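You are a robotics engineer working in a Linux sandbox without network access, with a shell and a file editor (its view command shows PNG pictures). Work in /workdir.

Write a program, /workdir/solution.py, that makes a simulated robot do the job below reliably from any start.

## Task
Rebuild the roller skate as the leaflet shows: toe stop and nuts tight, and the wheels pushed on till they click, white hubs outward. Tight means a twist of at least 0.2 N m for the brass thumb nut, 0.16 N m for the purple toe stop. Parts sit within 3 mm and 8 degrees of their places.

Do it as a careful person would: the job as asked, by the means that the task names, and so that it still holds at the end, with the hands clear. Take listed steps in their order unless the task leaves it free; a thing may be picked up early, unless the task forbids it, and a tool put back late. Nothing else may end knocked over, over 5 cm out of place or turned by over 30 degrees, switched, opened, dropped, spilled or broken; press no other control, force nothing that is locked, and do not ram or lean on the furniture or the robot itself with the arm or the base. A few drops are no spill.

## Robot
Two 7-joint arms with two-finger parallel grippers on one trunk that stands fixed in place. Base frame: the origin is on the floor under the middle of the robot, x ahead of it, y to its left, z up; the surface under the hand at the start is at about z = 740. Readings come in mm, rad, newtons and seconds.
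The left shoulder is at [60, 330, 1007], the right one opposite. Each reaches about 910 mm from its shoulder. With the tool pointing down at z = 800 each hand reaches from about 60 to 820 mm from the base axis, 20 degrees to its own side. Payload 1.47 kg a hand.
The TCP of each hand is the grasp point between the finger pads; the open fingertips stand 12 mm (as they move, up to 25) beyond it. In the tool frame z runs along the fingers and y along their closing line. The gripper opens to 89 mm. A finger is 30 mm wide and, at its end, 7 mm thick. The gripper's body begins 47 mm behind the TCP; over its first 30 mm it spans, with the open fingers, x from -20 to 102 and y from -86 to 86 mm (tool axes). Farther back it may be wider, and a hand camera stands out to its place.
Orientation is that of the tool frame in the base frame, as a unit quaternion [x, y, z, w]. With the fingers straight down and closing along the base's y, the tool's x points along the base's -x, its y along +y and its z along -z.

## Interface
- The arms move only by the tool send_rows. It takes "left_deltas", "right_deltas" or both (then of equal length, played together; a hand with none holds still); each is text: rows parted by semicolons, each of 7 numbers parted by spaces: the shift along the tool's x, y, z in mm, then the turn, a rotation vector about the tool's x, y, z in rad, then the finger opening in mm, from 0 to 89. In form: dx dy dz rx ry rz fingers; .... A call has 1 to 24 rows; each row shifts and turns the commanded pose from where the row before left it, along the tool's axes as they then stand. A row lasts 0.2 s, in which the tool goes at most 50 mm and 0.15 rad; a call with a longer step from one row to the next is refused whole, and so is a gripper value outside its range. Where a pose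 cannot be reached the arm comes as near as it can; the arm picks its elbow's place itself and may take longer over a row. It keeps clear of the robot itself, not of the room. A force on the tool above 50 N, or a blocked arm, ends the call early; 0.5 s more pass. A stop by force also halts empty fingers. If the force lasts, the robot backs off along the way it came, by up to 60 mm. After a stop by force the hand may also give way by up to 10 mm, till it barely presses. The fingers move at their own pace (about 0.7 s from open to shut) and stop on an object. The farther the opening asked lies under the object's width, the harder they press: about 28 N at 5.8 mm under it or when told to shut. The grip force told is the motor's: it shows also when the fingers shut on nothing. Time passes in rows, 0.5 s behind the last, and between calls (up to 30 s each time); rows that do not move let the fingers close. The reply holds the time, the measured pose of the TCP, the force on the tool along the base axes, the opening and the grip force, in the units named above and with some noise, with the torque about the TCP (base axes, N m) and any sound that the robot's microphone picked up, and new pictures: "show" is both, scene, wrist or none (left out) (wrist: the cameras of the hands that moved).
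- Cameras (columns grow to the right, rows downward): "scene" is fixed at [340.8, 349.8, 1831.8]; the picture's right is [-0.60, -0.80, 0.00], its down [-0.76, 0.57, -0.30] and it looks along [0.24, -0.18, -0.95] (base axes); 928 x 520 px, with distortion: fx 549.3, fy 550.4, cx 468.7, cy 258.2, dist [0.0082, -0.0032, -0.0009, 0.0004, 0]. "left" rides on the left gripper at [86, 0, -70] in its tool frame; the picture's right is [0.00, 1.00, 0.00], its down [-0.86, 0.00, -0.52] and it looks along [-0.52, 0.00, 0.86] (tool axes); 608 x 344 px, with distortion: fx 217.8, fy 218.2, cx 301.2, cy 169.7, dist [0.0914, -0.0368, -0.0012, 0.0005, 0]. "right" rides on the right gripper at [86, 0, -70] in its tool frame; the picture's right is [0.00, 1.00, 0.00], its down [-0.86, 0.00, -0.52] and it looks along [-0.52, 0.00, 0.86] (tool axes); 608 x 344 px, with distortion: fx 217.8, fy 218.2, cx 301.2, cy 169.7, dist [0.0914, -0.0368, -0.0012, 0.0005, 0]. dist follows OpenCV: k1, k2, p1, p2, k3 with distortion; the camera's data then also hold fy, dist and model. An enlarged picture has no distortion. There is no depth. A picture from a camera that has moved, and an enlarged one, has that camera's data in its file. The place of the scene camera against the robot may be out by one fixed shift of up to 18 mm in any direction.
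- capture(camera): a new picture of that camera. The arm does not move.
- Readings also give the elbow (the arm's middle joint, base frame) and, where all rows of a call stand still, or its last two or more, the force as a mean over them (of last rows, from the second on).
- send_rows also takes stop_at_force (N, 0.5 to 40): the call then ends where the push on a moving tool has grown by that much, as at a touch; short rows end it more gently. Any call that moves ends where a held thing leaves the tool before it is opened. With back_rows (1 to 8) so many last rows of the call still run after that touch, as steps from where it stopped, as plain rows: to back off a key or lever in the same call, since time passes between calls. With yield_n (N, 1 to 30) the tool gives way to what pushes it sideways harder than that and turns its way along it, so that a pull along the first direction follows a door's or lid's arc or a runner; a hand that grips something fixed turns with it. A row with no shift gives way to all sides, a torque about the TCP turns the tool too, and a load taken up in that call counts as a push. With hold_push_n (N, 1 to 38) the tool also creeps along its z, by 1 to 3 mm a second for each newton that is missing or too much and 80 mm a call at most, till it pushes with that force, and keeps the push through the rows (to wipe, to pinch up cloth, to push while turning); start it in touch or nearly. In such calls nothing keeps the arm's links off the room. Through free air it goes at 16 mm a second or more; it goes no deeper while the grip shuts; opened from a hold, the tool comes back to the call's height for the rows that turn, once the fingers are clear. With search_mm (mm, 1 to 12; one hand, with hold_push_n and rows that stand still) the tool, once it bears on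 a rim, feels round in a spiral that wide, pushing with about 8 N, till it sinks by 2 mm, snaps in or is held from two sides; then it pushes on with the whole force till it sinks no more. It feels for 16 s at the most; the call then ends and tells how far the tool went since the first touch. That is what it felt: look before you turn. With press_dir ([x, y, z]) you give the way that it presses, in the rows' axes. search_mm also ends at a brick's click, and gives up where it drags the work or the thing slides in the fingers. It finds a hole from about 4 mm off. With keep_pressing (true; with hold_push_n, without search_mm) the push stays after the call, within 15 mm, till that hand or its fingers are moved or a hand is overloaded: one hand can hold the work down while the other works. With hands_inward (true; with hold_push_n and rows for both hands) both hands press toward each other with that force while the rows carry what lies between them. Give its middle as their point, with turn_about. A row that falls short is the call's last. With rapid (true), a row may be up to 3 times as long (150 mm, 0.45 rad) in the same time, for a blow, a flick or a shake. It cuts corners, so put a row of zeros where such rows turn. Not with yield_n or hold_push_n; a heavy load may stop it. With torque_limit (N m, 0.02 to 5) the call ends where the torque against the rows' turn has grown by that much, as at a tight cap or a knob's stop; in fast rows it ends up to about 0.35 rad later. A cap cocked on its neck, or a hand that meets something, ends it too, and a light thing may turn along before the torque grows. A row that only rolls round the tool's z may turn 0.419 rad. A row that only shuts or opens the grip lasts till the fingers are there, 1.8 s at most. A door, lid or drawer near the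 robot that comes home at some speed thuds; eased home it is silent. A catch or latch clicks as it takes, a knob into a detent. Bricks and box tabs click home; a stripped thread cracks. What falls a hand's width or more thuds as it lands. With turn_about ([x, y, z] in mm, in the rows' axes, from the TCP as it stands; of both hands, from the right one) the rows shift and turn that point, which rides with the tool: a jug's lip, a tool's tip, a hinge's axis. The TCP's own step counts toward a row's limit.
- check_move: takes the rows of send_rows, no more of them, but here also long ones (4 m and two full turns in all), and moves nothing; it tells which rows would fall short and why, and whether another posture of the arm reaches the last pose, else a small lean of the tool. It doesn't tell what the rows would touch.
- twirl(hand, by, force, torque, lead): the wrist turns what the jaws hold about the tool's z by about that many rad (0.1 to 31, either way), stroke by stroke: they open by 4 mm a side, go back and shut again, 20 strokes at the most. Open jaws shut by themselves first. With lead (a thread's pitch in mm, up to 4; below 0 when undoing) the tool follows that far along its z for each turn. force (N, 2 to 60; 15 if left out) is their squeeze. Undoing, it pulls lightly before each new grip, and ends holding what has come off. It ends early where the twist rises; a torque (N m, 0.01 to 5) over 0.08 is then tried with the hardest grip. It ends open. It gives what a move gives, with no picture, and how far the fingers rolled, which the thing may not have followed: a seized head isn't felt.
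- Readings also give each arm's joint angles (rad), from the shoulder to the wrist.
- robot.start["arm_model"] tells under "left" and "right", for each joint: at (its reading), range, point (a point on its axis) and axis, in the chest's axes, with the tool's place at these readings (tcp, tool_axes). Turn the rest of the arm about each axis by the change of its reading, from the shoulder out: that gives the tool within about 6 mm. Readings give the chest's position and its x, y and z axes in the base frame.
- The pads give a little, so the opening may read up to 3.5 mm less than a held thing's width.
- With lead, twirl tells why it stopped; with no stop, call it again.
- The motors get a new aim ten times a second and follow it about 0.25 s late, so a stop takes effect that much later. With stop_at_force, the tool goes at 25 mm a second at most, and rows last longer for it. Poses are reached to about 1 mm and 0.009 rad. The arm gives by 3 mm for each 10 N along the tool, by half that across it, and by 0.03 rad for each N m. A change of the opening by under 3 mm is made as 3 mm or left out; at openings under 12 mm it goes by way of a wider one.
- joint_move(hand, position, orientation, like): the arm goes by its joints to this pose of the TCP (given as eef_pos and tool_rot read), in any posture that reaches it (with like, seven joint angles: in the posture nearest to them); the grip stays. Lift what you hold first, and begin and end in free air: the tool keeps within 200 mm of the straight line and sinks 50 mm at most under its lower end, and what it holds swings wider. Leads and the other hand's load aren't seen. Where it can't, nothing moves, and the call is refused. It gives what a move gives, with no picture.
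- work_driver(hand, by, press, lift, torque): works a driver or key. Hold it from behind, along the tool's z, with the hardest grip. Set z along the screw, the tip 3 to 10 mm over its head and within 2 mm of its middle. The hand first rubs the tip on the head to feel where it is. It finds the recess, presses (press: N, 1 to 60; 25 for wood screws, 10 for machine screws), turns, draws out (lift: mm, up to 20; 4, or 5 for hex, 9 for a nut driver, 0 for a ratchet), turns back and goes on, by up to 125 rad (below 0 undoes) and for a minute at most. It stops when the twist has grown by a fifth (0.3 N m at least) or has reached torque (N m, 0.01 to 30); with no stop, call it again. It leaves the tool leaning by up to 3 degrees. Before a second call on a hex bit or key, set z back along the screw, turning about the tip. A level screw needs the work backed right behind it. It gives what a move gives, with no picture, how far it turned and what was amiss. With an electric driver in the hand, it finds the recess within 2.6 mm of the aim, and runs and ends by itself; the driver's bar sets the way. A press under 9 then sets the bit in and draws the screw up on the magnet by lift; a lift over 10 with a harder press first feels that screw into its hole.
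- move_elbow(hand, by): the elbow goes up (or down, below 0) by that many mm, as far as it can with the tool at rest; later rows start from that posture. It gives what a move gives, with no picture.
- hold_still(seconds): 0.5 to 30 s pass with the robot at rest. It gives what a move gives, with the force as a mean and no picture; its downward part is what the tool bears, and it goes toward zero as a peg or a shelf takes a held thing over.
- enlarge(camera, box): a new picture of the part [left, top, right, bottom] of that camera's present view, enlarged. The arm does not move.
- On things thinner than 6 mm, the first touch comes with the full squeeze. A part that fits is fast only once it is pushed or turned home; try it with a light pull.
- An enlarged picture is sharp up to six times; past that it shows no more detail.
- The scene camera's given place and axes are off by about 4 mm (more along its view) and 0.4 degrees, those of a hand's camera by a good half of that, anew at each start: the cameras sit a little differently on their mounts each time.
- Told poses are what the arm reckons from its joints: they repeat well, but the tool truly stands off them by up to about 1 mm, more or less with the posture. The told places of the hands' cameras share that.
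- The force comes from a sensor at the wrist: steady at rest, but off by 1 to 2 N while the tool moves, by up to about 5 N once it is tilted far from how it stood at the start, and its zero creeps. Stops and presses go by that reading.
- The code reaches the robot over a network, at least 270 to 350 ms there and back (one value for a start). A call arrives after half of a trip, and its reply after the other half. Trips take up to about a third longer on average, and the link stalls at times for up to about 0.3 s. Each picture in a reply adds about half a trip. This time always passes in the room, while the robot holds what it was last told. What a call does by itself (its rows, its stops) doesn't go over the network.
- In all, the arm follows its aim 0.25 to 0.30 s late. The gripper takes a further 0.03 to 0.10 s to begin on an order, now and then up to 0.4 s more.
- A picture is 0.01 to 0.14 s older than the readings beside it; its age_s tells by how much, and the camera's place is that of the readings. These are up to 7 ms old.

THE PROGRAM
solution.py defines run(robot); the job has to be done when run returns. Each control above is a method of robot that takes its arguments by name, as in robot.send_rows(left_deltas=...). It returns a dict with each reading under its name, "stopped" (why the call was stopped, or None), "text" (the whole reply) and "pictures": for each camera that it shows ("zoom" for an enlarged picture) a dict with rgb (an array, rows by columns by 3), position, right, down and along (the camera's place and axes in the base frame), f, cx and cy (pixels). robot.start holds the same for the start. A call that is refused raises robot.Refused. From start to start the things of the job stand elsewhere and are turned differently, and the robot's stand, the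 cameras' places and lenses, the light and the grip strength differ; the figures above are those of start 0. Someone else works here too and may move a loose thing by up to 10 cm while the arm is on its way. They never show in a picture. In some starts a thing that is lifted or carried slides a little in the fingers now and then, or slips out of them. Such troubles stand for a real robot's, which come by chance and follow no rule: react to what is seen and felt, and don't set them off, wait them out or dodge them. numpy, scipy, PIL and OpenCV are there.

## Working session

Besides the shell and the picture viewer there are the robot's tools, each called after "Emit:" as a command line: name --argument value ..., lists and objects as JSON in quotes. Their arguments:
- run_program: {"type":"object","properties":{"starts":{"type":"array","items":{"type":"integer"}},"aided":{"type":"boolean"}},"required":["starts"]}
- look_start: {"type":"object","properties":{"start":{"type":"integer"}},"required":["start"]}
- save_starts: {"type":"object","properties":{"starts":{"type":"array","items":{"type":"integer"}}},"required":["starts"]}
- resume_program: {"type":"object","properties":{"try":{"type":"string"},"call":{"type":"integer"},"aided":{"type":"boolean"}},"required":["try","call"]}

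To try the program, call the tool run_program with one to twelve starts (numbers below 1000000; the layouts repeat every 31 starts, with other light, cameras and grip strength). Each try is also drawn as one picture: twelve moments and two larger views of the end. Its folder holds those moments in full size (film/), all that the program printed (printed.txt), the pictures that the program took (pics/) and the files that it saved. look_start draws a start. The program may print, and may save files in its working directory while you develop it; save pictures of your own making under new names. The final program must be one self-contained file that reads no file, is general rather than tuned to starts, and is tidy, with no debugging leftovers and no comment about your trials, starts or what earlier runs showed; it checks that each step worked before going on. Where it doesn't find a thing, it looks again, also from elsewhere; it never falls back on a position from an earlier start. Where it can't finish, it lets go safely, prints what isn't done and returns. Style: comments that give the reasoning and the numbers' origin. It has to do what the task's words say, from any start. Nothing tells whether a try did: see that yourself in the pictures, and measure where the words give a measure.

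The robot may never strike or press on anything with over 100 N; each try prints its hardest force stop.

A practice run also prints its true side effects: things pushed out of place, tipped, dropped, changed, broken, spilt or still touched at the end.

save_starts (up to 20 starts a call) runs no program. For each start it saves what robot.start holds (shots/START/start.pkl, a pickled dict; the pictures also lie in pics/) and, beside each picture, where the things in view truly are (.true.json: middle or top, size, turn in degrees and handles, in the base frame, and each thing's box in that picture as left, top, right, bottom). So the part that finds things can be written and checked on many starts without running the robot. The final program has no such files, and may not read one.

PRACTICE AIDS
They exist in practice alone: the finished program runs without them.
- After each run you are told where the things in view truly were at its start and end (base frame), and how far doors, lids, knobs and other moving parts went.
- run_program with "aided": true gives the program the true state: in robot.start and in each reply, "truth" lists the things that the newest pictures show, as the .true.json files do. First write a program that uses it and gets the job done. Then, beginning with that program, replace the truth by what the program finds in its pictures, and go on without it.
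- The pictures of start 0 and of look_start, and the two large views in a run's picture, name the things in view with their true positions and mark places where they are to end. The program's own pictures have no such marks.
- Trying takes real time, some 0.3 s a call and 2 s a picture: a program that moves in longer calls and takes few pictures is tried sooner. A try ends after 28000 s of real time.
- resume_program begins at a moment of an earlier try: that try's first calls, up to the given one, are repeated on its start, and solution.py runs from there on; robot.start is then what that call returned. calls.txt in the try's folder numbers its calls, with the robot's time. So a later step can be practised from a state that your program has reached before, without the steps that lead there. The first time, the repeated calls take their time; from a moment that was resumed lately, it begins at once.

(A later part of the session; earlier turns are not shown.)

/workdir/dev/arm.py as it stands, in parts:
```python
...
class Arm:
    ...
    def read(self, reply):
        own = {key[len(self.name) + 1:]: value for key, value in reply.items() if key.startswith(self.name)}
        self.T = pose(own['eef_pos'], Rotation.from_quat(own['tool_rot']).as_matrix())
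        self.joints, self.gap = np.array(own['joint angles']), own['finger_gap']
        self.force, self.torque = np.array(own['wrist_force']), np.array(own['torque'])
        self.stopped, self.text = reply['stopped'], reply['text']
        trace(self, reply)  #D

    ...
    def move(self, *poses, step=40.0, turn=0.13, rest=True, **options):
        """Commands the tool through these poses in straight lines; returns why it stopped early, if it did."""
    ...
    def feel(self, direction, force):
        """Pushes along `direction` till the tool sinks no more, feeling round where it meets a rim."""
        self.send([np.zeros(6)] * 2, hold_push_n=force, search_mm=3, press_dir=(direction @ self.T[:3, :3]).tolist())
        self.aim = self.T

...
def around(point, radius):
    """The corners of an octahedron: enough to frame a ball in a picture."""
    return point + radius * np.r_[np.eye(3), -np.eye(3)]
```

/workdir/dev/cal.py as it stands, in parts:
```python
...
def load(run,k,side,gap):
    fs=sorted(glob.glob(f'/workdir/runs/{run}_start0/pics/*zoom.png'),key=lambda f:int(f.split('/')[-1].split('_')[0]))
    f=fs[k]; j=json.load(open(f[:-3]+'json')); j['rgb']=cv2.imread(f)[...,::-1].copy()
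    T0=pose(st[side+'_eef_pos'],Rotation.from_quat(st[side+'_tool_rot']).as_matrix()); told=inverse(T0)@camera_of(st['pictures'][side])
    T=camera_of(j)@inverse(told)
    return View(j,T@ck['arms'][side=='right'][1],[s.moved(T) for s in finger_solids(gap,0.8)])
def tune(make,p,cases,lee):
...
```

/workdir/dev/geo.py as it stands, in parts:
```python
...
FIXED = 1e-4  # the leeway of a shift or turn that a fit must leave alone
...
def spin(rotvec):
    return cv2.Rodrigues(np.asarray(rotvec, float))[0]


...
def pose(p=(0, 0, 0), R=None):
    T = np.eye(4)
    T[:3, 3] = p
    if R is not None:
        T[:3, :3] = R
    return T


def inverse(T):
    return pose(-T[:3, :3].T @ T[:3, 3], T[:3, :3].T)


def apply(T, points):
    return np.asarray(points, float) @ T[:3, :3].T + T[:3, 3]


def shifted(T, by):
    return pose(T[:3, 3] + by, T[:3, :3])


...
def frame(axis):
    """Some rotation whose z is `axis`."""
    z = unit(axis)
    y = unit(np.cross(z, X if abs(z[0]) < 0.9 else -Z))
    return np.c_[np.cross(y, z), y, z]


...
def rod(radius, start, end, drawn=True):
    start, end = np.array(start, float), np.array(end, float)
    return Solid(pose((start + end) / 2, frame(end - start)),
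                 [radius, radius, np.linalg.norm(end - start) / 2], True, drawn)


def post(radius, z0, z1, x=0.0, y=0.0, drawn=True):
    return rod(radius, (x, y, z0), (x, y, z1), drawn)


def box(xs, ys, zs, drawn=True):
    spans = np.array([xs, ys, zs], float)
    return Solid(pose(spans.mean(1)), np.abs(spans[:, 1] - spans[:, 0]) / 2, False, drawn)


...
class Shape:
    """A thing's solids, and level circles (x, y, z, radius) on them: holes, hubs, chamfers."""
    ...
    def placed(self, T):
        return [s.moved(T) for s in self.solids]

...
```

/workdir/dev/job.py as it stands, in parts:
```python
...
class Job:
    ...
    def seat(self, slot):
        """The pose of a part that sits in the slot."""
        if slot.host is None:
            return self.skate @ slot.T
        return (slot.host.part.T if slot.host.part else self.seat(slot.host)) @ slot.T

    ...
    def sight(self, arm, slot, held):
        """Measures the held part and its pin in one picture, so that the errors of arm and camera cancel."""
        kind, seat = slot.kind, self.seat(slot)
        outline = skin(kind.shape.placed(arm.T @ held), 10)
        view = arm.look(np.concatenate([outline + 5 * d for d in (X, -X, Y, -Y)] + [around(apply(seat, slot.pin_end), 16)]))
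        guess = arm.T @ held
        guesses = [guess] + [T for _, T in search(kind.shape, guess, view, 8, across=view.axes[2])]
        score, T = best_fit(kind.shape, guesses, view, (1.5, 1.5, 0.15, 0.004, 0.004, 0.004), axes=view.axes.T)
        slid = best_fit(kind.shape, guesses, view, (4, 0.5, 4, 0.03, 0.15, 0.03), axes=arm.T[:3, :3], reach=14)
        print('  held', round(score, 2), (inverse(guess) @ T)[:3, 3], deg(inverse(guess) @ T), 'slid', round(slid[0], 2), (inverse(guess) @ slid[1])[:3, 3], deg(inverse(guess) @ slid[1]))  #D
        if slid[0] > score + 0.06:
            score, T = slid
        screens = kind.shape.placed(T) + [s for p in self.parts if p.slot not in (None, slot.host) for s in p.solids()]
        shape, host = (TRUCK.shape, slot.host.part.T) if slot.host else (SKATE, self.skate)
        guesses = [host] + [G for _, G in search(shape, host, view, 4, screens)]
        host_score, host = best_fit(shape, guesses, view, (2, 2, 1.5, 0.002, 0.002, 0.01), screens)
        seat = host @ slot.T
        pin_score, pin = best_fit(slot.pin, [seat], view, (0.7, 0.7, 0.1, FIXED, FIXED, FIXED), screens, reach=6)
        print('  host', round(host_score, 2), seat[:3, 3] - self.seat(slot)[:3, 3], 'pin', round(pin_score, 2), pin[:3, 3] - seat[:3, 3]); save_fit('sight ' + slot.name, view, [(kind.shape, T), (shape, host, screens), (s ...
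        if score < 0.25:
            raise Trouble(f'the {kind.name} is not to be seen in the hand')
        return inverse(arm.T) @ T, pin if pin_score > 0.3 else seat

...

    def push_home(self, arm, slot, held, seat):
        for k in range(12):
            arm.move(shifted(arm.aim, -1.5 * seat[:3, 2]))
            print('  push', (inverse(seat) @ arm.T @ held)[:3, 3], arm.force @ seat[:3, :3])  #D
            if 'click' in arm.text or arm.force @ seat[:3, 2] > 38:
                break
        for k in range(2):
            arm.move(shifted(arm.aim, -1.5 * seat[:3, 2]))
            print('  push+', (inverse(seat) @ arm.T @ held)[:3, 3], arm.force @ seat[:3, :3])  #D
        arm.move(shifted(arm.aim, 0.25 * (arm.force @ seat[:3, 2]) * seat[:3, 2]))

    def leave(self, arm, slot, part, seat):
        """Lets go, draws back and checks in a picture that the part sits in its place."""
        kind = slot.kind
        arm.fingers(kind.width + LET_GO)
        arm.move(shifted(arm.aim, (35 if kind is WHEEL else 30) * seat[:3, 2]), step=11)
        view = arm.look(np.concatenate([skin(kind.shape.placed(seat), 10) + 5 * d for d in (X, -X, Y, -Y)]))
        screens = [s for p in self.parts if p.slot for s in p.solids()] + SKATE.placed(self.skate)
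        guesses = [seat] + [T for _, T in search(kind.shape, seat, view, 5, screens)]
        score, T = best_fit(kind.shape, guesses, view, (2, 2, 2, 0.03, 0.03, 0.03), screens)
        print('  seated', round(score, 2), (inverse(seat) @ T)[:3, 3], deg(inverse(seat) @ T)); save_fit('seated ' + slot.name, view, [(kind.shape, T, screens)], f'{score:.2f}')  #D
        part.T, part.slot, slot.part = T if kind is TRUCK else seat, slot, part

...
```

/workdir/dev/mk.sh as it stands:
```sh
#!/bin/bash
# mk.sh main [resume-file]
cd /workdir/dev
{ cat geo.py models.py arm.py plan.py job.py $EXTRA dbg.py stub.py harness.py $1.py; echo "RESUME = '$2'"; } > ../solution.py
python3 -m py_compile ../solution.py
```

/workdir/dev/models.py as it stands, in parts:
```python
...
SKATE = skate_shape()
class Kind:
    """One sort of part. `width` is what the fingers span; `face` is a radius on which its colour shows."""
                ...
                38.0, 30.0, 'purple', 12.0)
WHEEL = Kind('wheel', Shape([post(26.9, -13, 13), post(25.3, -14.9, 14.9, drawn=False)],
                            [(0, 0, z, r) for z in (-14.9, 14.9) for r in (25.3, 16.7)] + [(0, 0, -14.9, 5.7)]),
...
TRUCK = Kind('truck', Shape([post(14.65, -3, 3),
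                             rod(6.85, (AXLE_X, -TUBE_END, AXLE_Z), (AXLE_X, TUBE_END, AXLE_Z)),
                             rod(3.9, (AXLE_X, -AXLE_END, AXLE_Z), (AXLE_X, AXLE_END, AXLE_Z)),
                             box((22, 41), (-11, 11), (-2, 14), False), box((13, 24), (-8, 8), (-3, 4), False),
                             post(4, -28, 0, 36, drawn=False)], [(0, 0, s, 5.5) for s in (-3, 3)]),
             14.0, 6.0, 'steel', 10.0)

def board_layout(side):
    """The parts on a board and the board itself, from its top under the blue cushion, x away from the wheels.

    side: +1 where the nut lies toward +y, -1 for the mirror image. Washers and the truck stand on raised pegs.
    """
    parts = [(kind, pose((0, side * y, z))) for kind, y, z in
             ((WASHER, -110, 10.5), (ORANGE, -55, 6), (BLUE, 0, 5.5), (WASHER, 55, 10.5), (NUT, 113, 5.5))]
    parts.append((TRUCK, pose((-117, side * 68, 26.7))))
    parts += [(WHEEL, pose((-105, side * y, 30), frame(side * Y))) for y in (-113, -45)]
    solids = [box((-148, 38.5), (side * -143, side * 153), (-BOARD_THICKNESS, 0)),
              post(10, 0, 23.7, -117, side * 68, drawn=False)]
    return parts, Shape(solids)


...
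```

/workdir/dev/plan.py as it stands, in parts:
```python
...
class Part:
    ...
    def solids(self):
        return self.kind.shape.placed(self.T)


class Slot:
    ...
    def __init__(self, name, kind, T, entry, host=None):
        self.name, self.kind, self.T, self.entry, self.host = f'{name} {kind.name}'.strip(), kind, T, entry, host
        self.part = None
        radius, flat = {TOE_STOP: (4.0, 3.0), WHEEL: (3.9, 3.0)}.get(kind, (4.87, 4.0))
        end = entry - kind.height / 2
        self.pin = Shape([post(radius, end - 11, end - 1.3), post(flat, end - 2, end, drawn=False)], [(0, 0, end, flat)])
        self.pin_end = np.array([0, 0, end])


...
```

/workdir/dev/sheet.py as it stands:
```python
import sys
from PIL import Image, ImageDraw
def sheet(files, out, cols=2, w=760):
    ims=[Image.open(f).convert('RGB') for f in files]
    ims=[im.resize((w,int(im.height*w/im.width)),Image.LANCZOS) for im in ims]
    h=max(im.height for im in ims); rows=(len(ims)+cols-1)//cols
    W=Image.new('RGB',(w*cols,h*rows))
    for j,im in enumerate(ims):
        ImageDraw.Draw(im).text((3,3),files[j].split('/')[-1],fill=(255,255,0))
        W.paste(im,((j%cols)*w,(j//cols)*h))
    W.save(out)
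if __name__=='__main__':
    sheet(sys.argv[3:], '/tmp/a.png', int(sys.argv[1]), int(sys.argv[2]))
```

View /tmp/a.png

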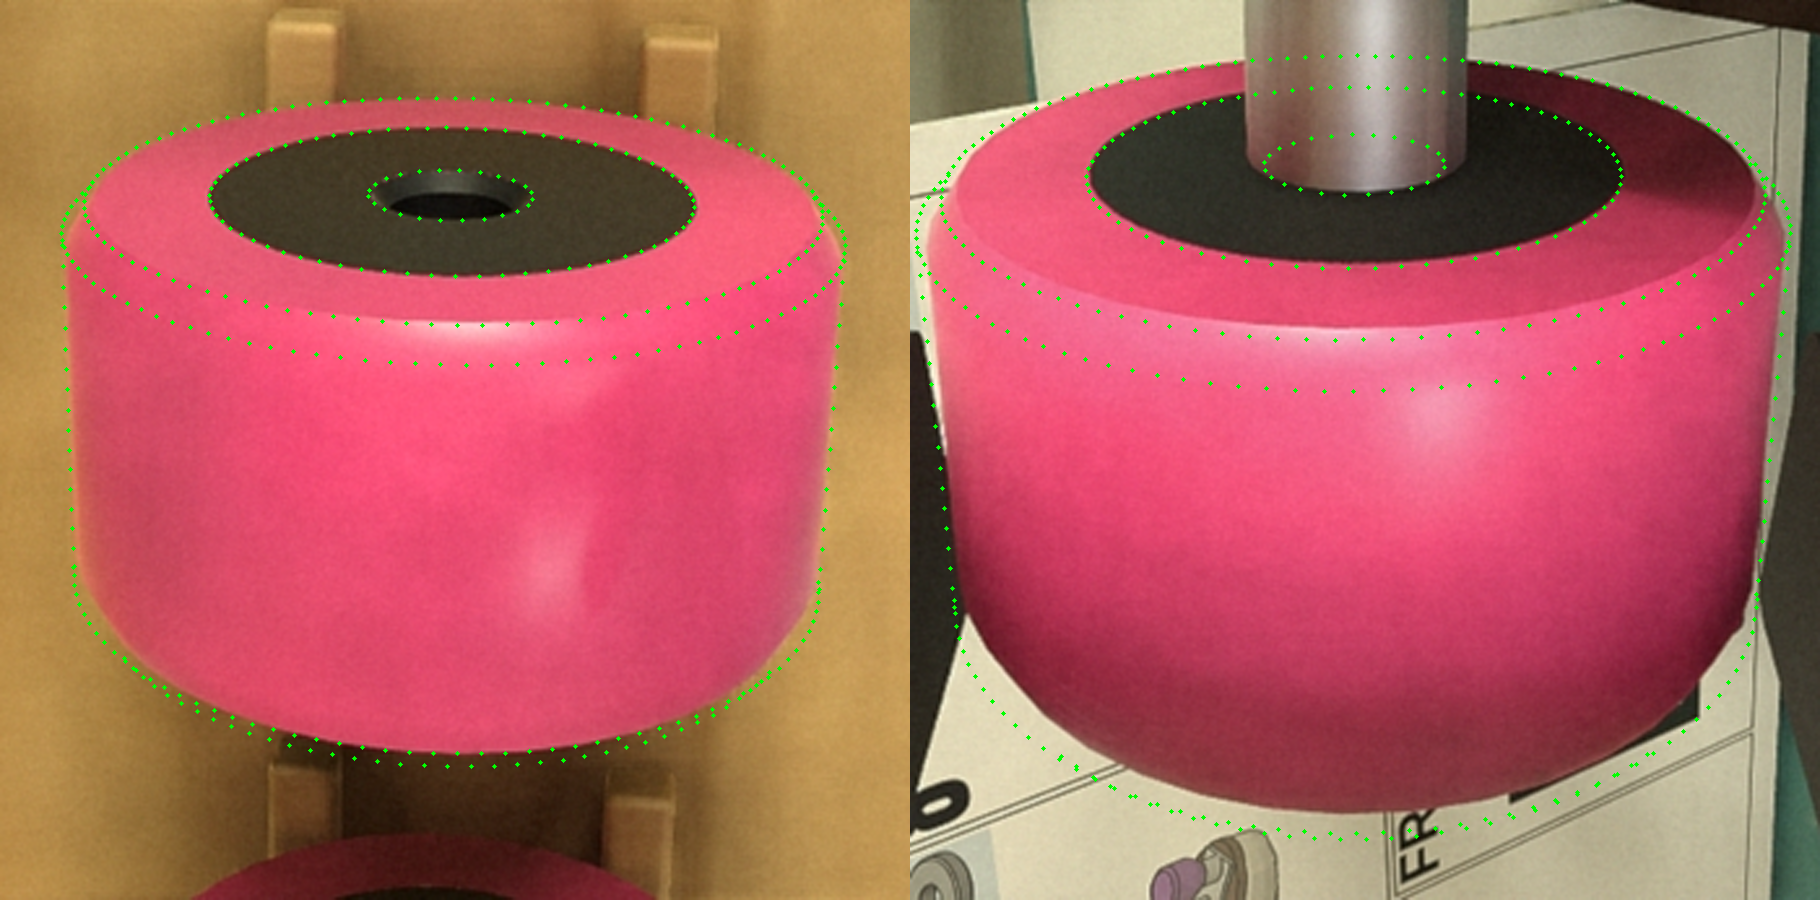

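```bash
cd /workdir; cat > /tmp/w.py <<'E'
__name__='x'
exec(open('/workdir/dev/cal.py').read())
sk=SKATE.placed(pose((718.3,109.7,902.6)))
cases=[(load('013',-6,'left',35),pose((636.2,-219.7,777.7)),()),(load('013',-3,'left',34),pose((566.6,514.2,777.7),spin(0.035*Z)),()),
       (load('013',-4,'left',25),pose((760,109.3,930.1)),sk),(load('013',-1,'left',25),pose((676,109,930.1),spin(math.pi*Z)),sk)]
def truck(p): return Shape([post(p['R'],-3,3),rod(p['tr'],(p['x'],-p['te'],p['z']),(p['x'],p['te'],p['z'])),rod(p['ar'],(p['x'],-p['ae'],p['z']),(p['x'],p['ae'],p['z']))]+TRUCK.shape.solids[3:],[(0,0,s,p['h']) for s in (-3,3)])
tune(truck,dict(R=14.5,tr=6.85,x=24,te=35.5,z=12.3,ar=3.9,ae=63.3,h=5.5),cases,(2,2,FIXED,FIXED,FIXED,0.05))
cases=[(load('018',-3,'left',74),pose((585.1,332.6,780.6),spin(0.035*Z)@frame(Y)),()),(load('018',-1,'left',65),pose((782.8,159.5,942.6),frame(Y)),TRUCK.shape.placed(pose((760,109.3,930.6))))]
def wheel(p): return Shape([post(p['R'],-p['s'],p['s']),post(p['f'],-15,15,drawn=False)],[(0,0,z,r) for z in (-15,15) for r in (p['f'],p['hub'])]+[(0,0,-15,p['h'])])
tune(wheel,dict(R=26.6,s=12,f=24.8,hub=16.7,h=5.5),cases,(2,2,FIXED,FIXED,FIXED,0.05))
E
python3 /tmp/w.py
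```

```text
0.651362485631053
0.6937907602893094 {'R': 14.58, 'tr': 6.93, 'x': 23.92, 'te': 35.5, 'z': 11.84, 'ar': 3.75, 'ae': 63.3, 'h': 5.43}
[-0.22 -0.11  0.39] 0.7570015281121224
[ 0.27  0.35 -0.43] 0.7071444151492651
[-1.17 -0.4   0.07] 0.6600687398827689
[-1.03 -1.5   0.4 ] 0.6457777845087385
0.5294477417127975
0.5642055255769287 {'R': 26.52, 's': 12.08, 'f': 24.5, 'hub': 16.62, 'h': 5.2}
[-0.17 -0.43  0.97] 0.5375928999933012
[-0.17 -0.6  -0.15] 0.6289212668309357
```

```bash
cd /workdir/dev; python3 - <<'E'
s=open('models.py').read()
a=s.index("WHEEL = Kind(");b=s.index("def board_layout")
s=s[:a]+'''WHEEL = Kind('wheel', Shape([post(26.55, -12, 12), post(24.55, -15, 15, drawn=False)],  # tread, sides
                            [(0, 0, z, r) for z in (-15, 15) for r in (24.55, 16.6)] + [(0, 0, -15, 5.3)]),
             54.0, 30.0, 'pink', 21.0)

# Truck frame: the middle of its ring, x toward the pivot, y along the axle.
AXLE_X, AXLE_Z, TUBE_END, AXLE_END = 24.0, 12.0, 35.5, 63.3
WHEEL_SEAT = 36.0
TRUCK = Kind('truck', Shape([post(14.58, -3, 3),
                             rod(6.9, (AXLE_X, -TUBE_END, AXLE_Z), (AXLE_X, TUBE_END, AXLE_Z)),
                             rod(3.8, (AXLE_X, -AXLE_END, AXLE_Z), (AXLE_X, AXLE_END, AXLE_Z)),
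                             box((22, 41), (-11, 11), (-2, 14), False), box((13, 24), (-8, 8), (-3, 4), False),
                             post(4, -27, 0, 36, drawn=False)], [(0, 0, s, 5.45) for s in (-3, 3)]),
             14.0, 6.0, 'steel', 10.0)


'''+s[b:]
s=s.replace("side * 68, 26.7))","side * 68, 27.2))").replace("post(10, 0, 23.7,","post(10, 0, 24,")
open('models.py','w').write(s)
s=open('plan.py').read()
s=s.replace("WHEEL: (3.9, 3.0)}","WHEEL: (3.8, 3.0)}")
open('plan.py','w').write(s)
s=open('job.py').read()
s=s.replace("(0.7, 0.7, 0.1, FIXED, FIXED, FIXED), screens, reach=6)","(0.7, 0.7, 0.1, FIXED, FIXED, FIXED), screens, reach=6, axes=seat[:3, :3])")
s=s.replace("[around(apply(seat, slot.pin_end), 16)]))","[around(apply(seat, slot.pin_end), 16)] + ([around(slot.host.part.T[:3, 3], 18)] if slot.host else [])))")
a=s.index("    def push_home(");b=s.index("    def leave(")
s=s[:a]+'''    def push_home(self, arm, slot, held, seat):
        out = seat[:3, 2]
        def say(w): print('  ', w, (inverse(seat) @ arm.T @ held)[:3, 3], arm.force @ seat[:3, :3], (arm.aim - arm.T)[:3, 3] @ out)
        if 'front left' not in slot.name:
            for k in range(3):
                arm.move(shifted(arm.aim, 1.5 * out)); say('pull before')
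            arm.feel(-out, 6); say('feel 6')
            for F in ((36,) if 'rear' in slot.name else (14, 18, 22, 26, 30)):
                arm.feel(-out, F); say(f'feel {F}')
                if 'heard' in arm.text: break
        else:
            for k in range(22):
                arm.move(shifted(arm.aim, -2.5 * out)); say('push')
                if arm.force @ out > 43 or (inverse(seat) @ arm.T @ held)[2, 3] < -8: break
            arm.move(arm.T); say('relaxed')
            arm.move(arm.T); say('relaxed')
        for k in range(3):
            arm.move(shifted(arm.aim, 1.5 * out)); say('pull')

'''+s[b:]
open('job.py','w').write(s)
E
./mk.sh e7 /workdir/runs/018_start0/ck497.pkl
```

```text
(no output)
```

Emit:
resume_program --try "018_start0" --call 497 --aided true

```text
start 0: the program crashed; ended at 1167 s after 54 calls; force stops 0; side effects: none; picture: runs/019_start0/film.png
truly, at the start (base frame, mm): steel washer middle [690.0, 341.0, 760.0], turned -88.0 degrees; orange cushion middle [688.0, 396.0, 756.0], turned -88.0 degrees; blue cushion middle [686.0, 451.0, 755.0], turned -88.0 degrees; steel washer middle [684.0, 506.0, 760.0], turned -88.0 degrees; skate truck middle [580.0, 515.0, 773.0], turned 2.0 degrees; steel washer middle [753.0, -40.0, 760.0], turned -90.0 degrees; orange cushion middle [753.0, -95.0, 756.0], turned -90.0 degrees; blue cushion middle [753.0, -150.0, 755.0], turned -90.0 degrees; steel washer middle [754.0, -205.0, 760.0], turned -90.0 degrees; skate truck middle [650.0, -219.0, 773.0], turned 0.0 degrees; pink wheel middle [585.0, 334.0, 780.0], turned -65.0 degrees; pink wheel middle [583.0, 402.0, 780.0], turned -65.0 degrees; brass thumb nut middle [682.0, 564.0, 755.0], turned -88.0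 degrees; pink wheel middle [648.0, -38.0, 780.0], turned -112.0 degrees; pink wheel middle [648.0, -106.0, 780.0], turned -112.0 degrees; brass thumb nut middle [754.0, -263.0, 755.0], turned -90.0 degrees
truly, at the end (base frame, mm): steel washer middle [760.0, 110.0, 946.0], turned -140.0 degrees; blue cushion middle [760.0, 110.0, 938.0], turned -89.0 degrees; steel washer middle [761.0, 110.0, 912.0], turned -120.0 degrees; skate truck middle [663.0, 111.0, 926.0], turned -180.0 degrees; steel washer middle [677.0, 110.0, 946.0], turned -90.0 degrees; blue cushion middle [676.0, 110.0, 938.0], turned -92.0 degrees; skate truck middle [773.0, 111.0, 926.0], turned 0.0 degrees; pink wheel middle [783.0, 162.0, 942.0], turned -180.0 degrees; pink wheel middle [584.0, 336.0, 771.0], turned 108.0 degrees; brass thumb nut middle [760.0, 110.0, 954.0], turned -60.0 degrees; pink wheel middle [784.0, 59.0, 942.0], turned 0.0 degrees; pink wheel middle [652.0, 55.0, 941.0], turned 1.0 degrees; brass thumb nut middle [676.0, 110.0, 954.0], turned -15.0 degrees; purple toe stop middle [528.0, -20.0, 756.0], turned -128.0 degrees; skate parts board middle [631.0, 454.0, 762.0], turned -88.0 degrees; leaflet middle [892.0, 388.0, 873.0], turned -87.0 degrees
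.15] [0.17 0.53 2.7 ] 0.0
1148.2 r feel<push_home<fill p[649.3  57.4 944.8] F[-0.4 -3.1 -0.2] M[0.15 0.07 0.03] g52.8 q0.6 0.5 -0.1 1.8 -0.5 0.3 -0.6 the right tool went since the first touch: [-0.3, -0.2, 0.0] stopped in row 2 (right hand): it sank and bears again, or is held from two sides; the commanded pose is now the measured one
   feel 30 [ 0.21  0.15 -0.02] [0.1  0.46 3.1 ] 0.0
1149.2 r move<push_home<fill p[649.2  57.3 944.8] F[-0.1 -2.2  0. ] M[0.12 0.08 0.01] g52.8 q0.6 0.5 -0.1 1.8 -0.5 0.3 -0.6
   pull [0.27 0.23 0.09] [0.07 0.09 2.2 ] 1.43017302414302
1150.5 r move<push_home<fill p[649.   55.6 944.9] F[ 0.2 -0.7 -0.6] M[0.09 0.08 0.01] g52.8 q0.6 0.5 -0.1 1.8 -0.5 0.3 -0.6
   pull [0.47 0.33 1.79] [-0.59  0.24  0.7 ] 1.26052261053364
1151.6 r move<push_home<fill p[649.6  54.  944.7] F[ 0.  -0.6 -0.5] M[0.08 0.07 0.  ] g52.8 q0.6 0.5 -0.1 1.8 -0.5 0.3 -0.6
   pull [-0.06  0.01  3.39] [-0.38  0.33  0.6 ] 1.1876581520714873
1153.0 r fingers<leave<fill p[649.6  54.  944.8] F[ 0.1 -0.7  0. ] M[0.09 0.07 0.  ] g64.8 q0.6 0.5 -0.1 1.8 -0.5 0.3 -0.6
1154.8 r move<leave<fill p[649.1  19.2 945.1] F[ 0.  -0.6  0.1] M[ 0.08  0.06 -0.01] g64.8 q0.6 0.4 -0.1 1.9 -0.5 0.2 -0.7
  seated 0.6 [0.26 1.02 3.89] [-0.   -0.31 -0.  ]
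CHECKPOINT 546
== front left wheel: left cost 2.75 from [582.66 402.31 780.  ] z [ 0.18 -0.22 -0.96] -> [ 0.62 -0.23 -0.75] arc 0
1157.7 r move<rise<use p[ 626.1    5.4 1045.2] F[ 0.3 -0.7  0. ] M[0.09 0.09 0.  ] g64.8 q0.5 0.2 0.1 1.9 -0.4 0.4 -0.8
1160.5 r swing<park<use p[ 472.4 -411.2 1110.6] F[ 0.  -0.3  0.1] M[ 0.05  0.07 -0.02] g64.8 q-0.2 -0.6 -0.0 2.3 -0.0 0.9 0.0
1163.8 l swing<take<fill p[ 582.3  402.5 1045.5] F[0.3 1.  0.8] M[-0.09  0.05 -0.04] g64.8 q-0.3 0.1 0.0 1.8 0.3 1.2 -1.9
1166.2 l move<take<fill p[581.4 403.5 846.4] F[0.  0.5 0.4] M[-0.06  0.01 -0.02] g74.0 q-0.3 0.3 0.1 2.1 0.4 0.7 -2.1
  pick wheel 0.1 [591.57 389.99 780.42] off [  8.91 -12.33   0.42] [-0.   -0.   -0.36]
Traceback (most recent call last):
  File "solution.py", line 1228, in run
    job.fill(slot)
    ~~~~~~~~^^^^^^
  File "solution.py", line 1127, in fill
    held = self.take(part, plan)
  File "solution.py", line 992, in take
    raise Trouble(f'the {kind.name} is not where it was')
<run_path>.Trouble: the wheel is not where it was
```

```bash
cd /workdir; grep -v '^[0-9.]* [lr] [a-z<_]* p\[[^s]*$' runs/019_start0/printed.txt | sed 's/the commanded pose.*//; s/ p\[.*\] g[0-9.]* q[-0-9. ]*/ /' | cut -c1-300; python3 dev/sheet.py 3 620 runs/019_start0/f0*.jpg
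```

```text
CHECKPOINT 499
== rear right wheel: right cost 3.14 from [647.   -37.93 780.  ] z [ 0.15  0.42 -0.89] -> [ 0.69  0.42 -0.59] arc 0
  pick wheel 0.5 [646.41 -37.26 780.05] off [-0.6   0.68  0.05] [0.  0.  0.1]
  held 0.66 [ 0.03 -0.2   0.46] [ 0.03 -0.03  0.  ] slid 0.67 [-0.38 -0.21  0.6 ] [ 0.23 -0.25  0.  ]
  host 0.66 [-0.57  0.56 -0.5 ] pin 0.34 [-0.09 -0.01 -0.  ]
  over [ 0.07 -0.73  0.14]
1013.4 r feel<slide_on<fill the right tool went since the first touch: [0.8, 0.3, 0.8] stopped in row 2 (right hand): it sank and bears again, or is held from two sides; 
  felt [-0.39 -1.83  1.42]
  height 1.420627875515564
   pull before [-0.94 -1.5   2.41] [-0.32  0.52  1.2 ] 0.5245242676542359
   pull before [-1.06 -1.99  4.02] [-0.24  0.59  1.3 ] 0.4469689821318866
   pull before [-0.86 -2.07  5.31] [0.18 1.33 1.5 ] 0.6682129119590298
1034.8 r feel<push_home<fill the right tool went since the first touch: [-0.8, 1.1, 0.4]
   feel 6 [-0.07 -1.54  0.  ] [ 0.33  3.59 10.2 ] 0.0
1042.2 r feel<push_home<fill the right tool went since the first touch: [0.0, 1.2, -0.4] heard: snap stopped in row 2 (right hand): it sank and bears again, or is held from two sides; 
   feel 36 [-0.41 -1.31 -1.47] [-0.72  1.62  2.  ] 0.0
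   pull [-0.41 -1.31 -1.37] [1.27 2.52 1.7 ] 1.4222340443019488
   pull [-0.34 -1.25 -1.37] [-1.4   0.9  -2.91] 2.94416794338043
   pull [-0.34 -1.25 -1.37] [-3.29 -0.57 -4.61] 4.466401095428837
  seated 0.35 [ 0.34 -0.45 -1.12] [0.32 0.46 0.  ]
CHECKPOINT 521
== front right wheel: right cost 2.70 from [ 647.61 -105.93  780.  ] z [ 0.17  0.23 -0.96] -> [ 0.63  0.22 -0.75] arc 0
  pick wheel 0.54 [ 646.66 -105.19  780.22] off [-0.94  0.74  0.22] [0.   0.   0.11]
  held 0.72 [ 0.04 -0.26  0.2 ] [ 0.06 -0.01  0.  ] slid 0.73 [-0.1  -0.27  0.3 ] [ 0.33 -0.11  0.  ]
  host 0.55 [ 1.23  1.39 -0.63] pin 0.44 [ 0.15 -0.01  0.39]
  over [-0.27 -0.52 -0.1 ]
1091.0 r feel<slide_on<fill the right tool went since the first touch: [-0.6, 1.2, 0.6]
  felt [ 0.27 -0.42 -0.02]
  height -0.02108803382657931
   pull before [ 0.27 -0.42 -0.04] [1.41 4.22 6.67] 1.5288471492158529
   pull before [ 0.29 -0.56  0.05] [-0.15  4.21  4.57] 2.9567138979298604
   pull before [ 0.43 -0.55  0.24] [-1.81  3.61  1.38] 4.285703139775664
1100.8 r feel<push_home<fill the right tool went since the first touch: [-0.9, -0.1, 0.0] stopped in row 2 (right hand): it sank and bears again, or is held from two sides; 
   feel 6 [ 0.85  0.21 -0.06] [-1.98  1.54  1.39] 0.0
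1117.5 r feel<push_home<fill the right tool went since the first touch: [-0.3, 0.0, -0.3] stopped in row 2 (right hand): it sank and bears again, or is held from two sides; 
   feel 14 [ 0.12  0.34 -0.2 ] [-0.19  0.57  2.6 ] 0.0
1125.6 r feel<push_home<fill the right tool went since the first touch: [-0.3, 0.0, 0.0] stopped in row 2 (right hand): it sank and bears again, or is held from two sides; 
   feel 18 [ 0.06  0.32 -0.31] [0.25 0.47 2.7 ] 0.0
1133.7 r feel<push_home<fill the right tool went since the first touch: [-0.1, -0.1, 0.1] stopped in row 2 (right hand): it sank and bears again, or is held from two sides; 
   feel 22 [-0.    0.14 -0.17] [0.23 0.61 2.7 ] 0.0
1140.9 r feel<push_home<fill the right tool went since the first touch: [-0.2, -0.1, 0.0] stopped in row 2 (right hand): it sank and bears again, or is held from two sides; 
   feel 26 [ 0.07  0.11 -0.15] [0.17 0.53 2.7 ] 0.0
1148.2 r feel<push_home<fill the right tool went since the first touch: [-0.3, -0.2, 0.0] stopped in row 2 (right hand): it sank and bears again, or is held from two sides; 
   feel 30 [ 0.21  0.15 -0.02] [0.1  0.46 3.1 ] 0.0
   pull [0.27 0.23 0.09] [0.07 0.09 2.2 ] 1.43017302414302
   pull [0.47 0.33 1.79] [-0.59  0.24  0.7 ] 1.26052261053364
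   pull [-0.06  0.01  3.39] [-0.38  0.33  0.6 ] 1.1876581520714873
  seated 0.6 [0.26 1.02 3.89] [-0.   -0.31 -0.  ]
CHECKPOINT 546
== front left wheel: left cost 2.75 from [582.66 402.31 780.  ] z [ 0.18 -0.22 -0.96] -> [ 0.62 -0.23 -0.75] arc 0
  pick wheel 0.1 [591.57 389.99 780.42] off [  8.91 -12.33   0.42] [-0.   -0.   -0.36]
Traceback (most recent call last):
  File "solution.py", line 1228, in run
    job.fill(slot)
    ~~~~~~~~^^^^^^
  File "solution.py", line 1127, in fill
    held = self.take(part, plan)
  File "solution.py", line 992, in take
    raise Trouble(f'the {kind.name} is not where it was')
<run_path>.Trouble: the wheel is not where it was
```

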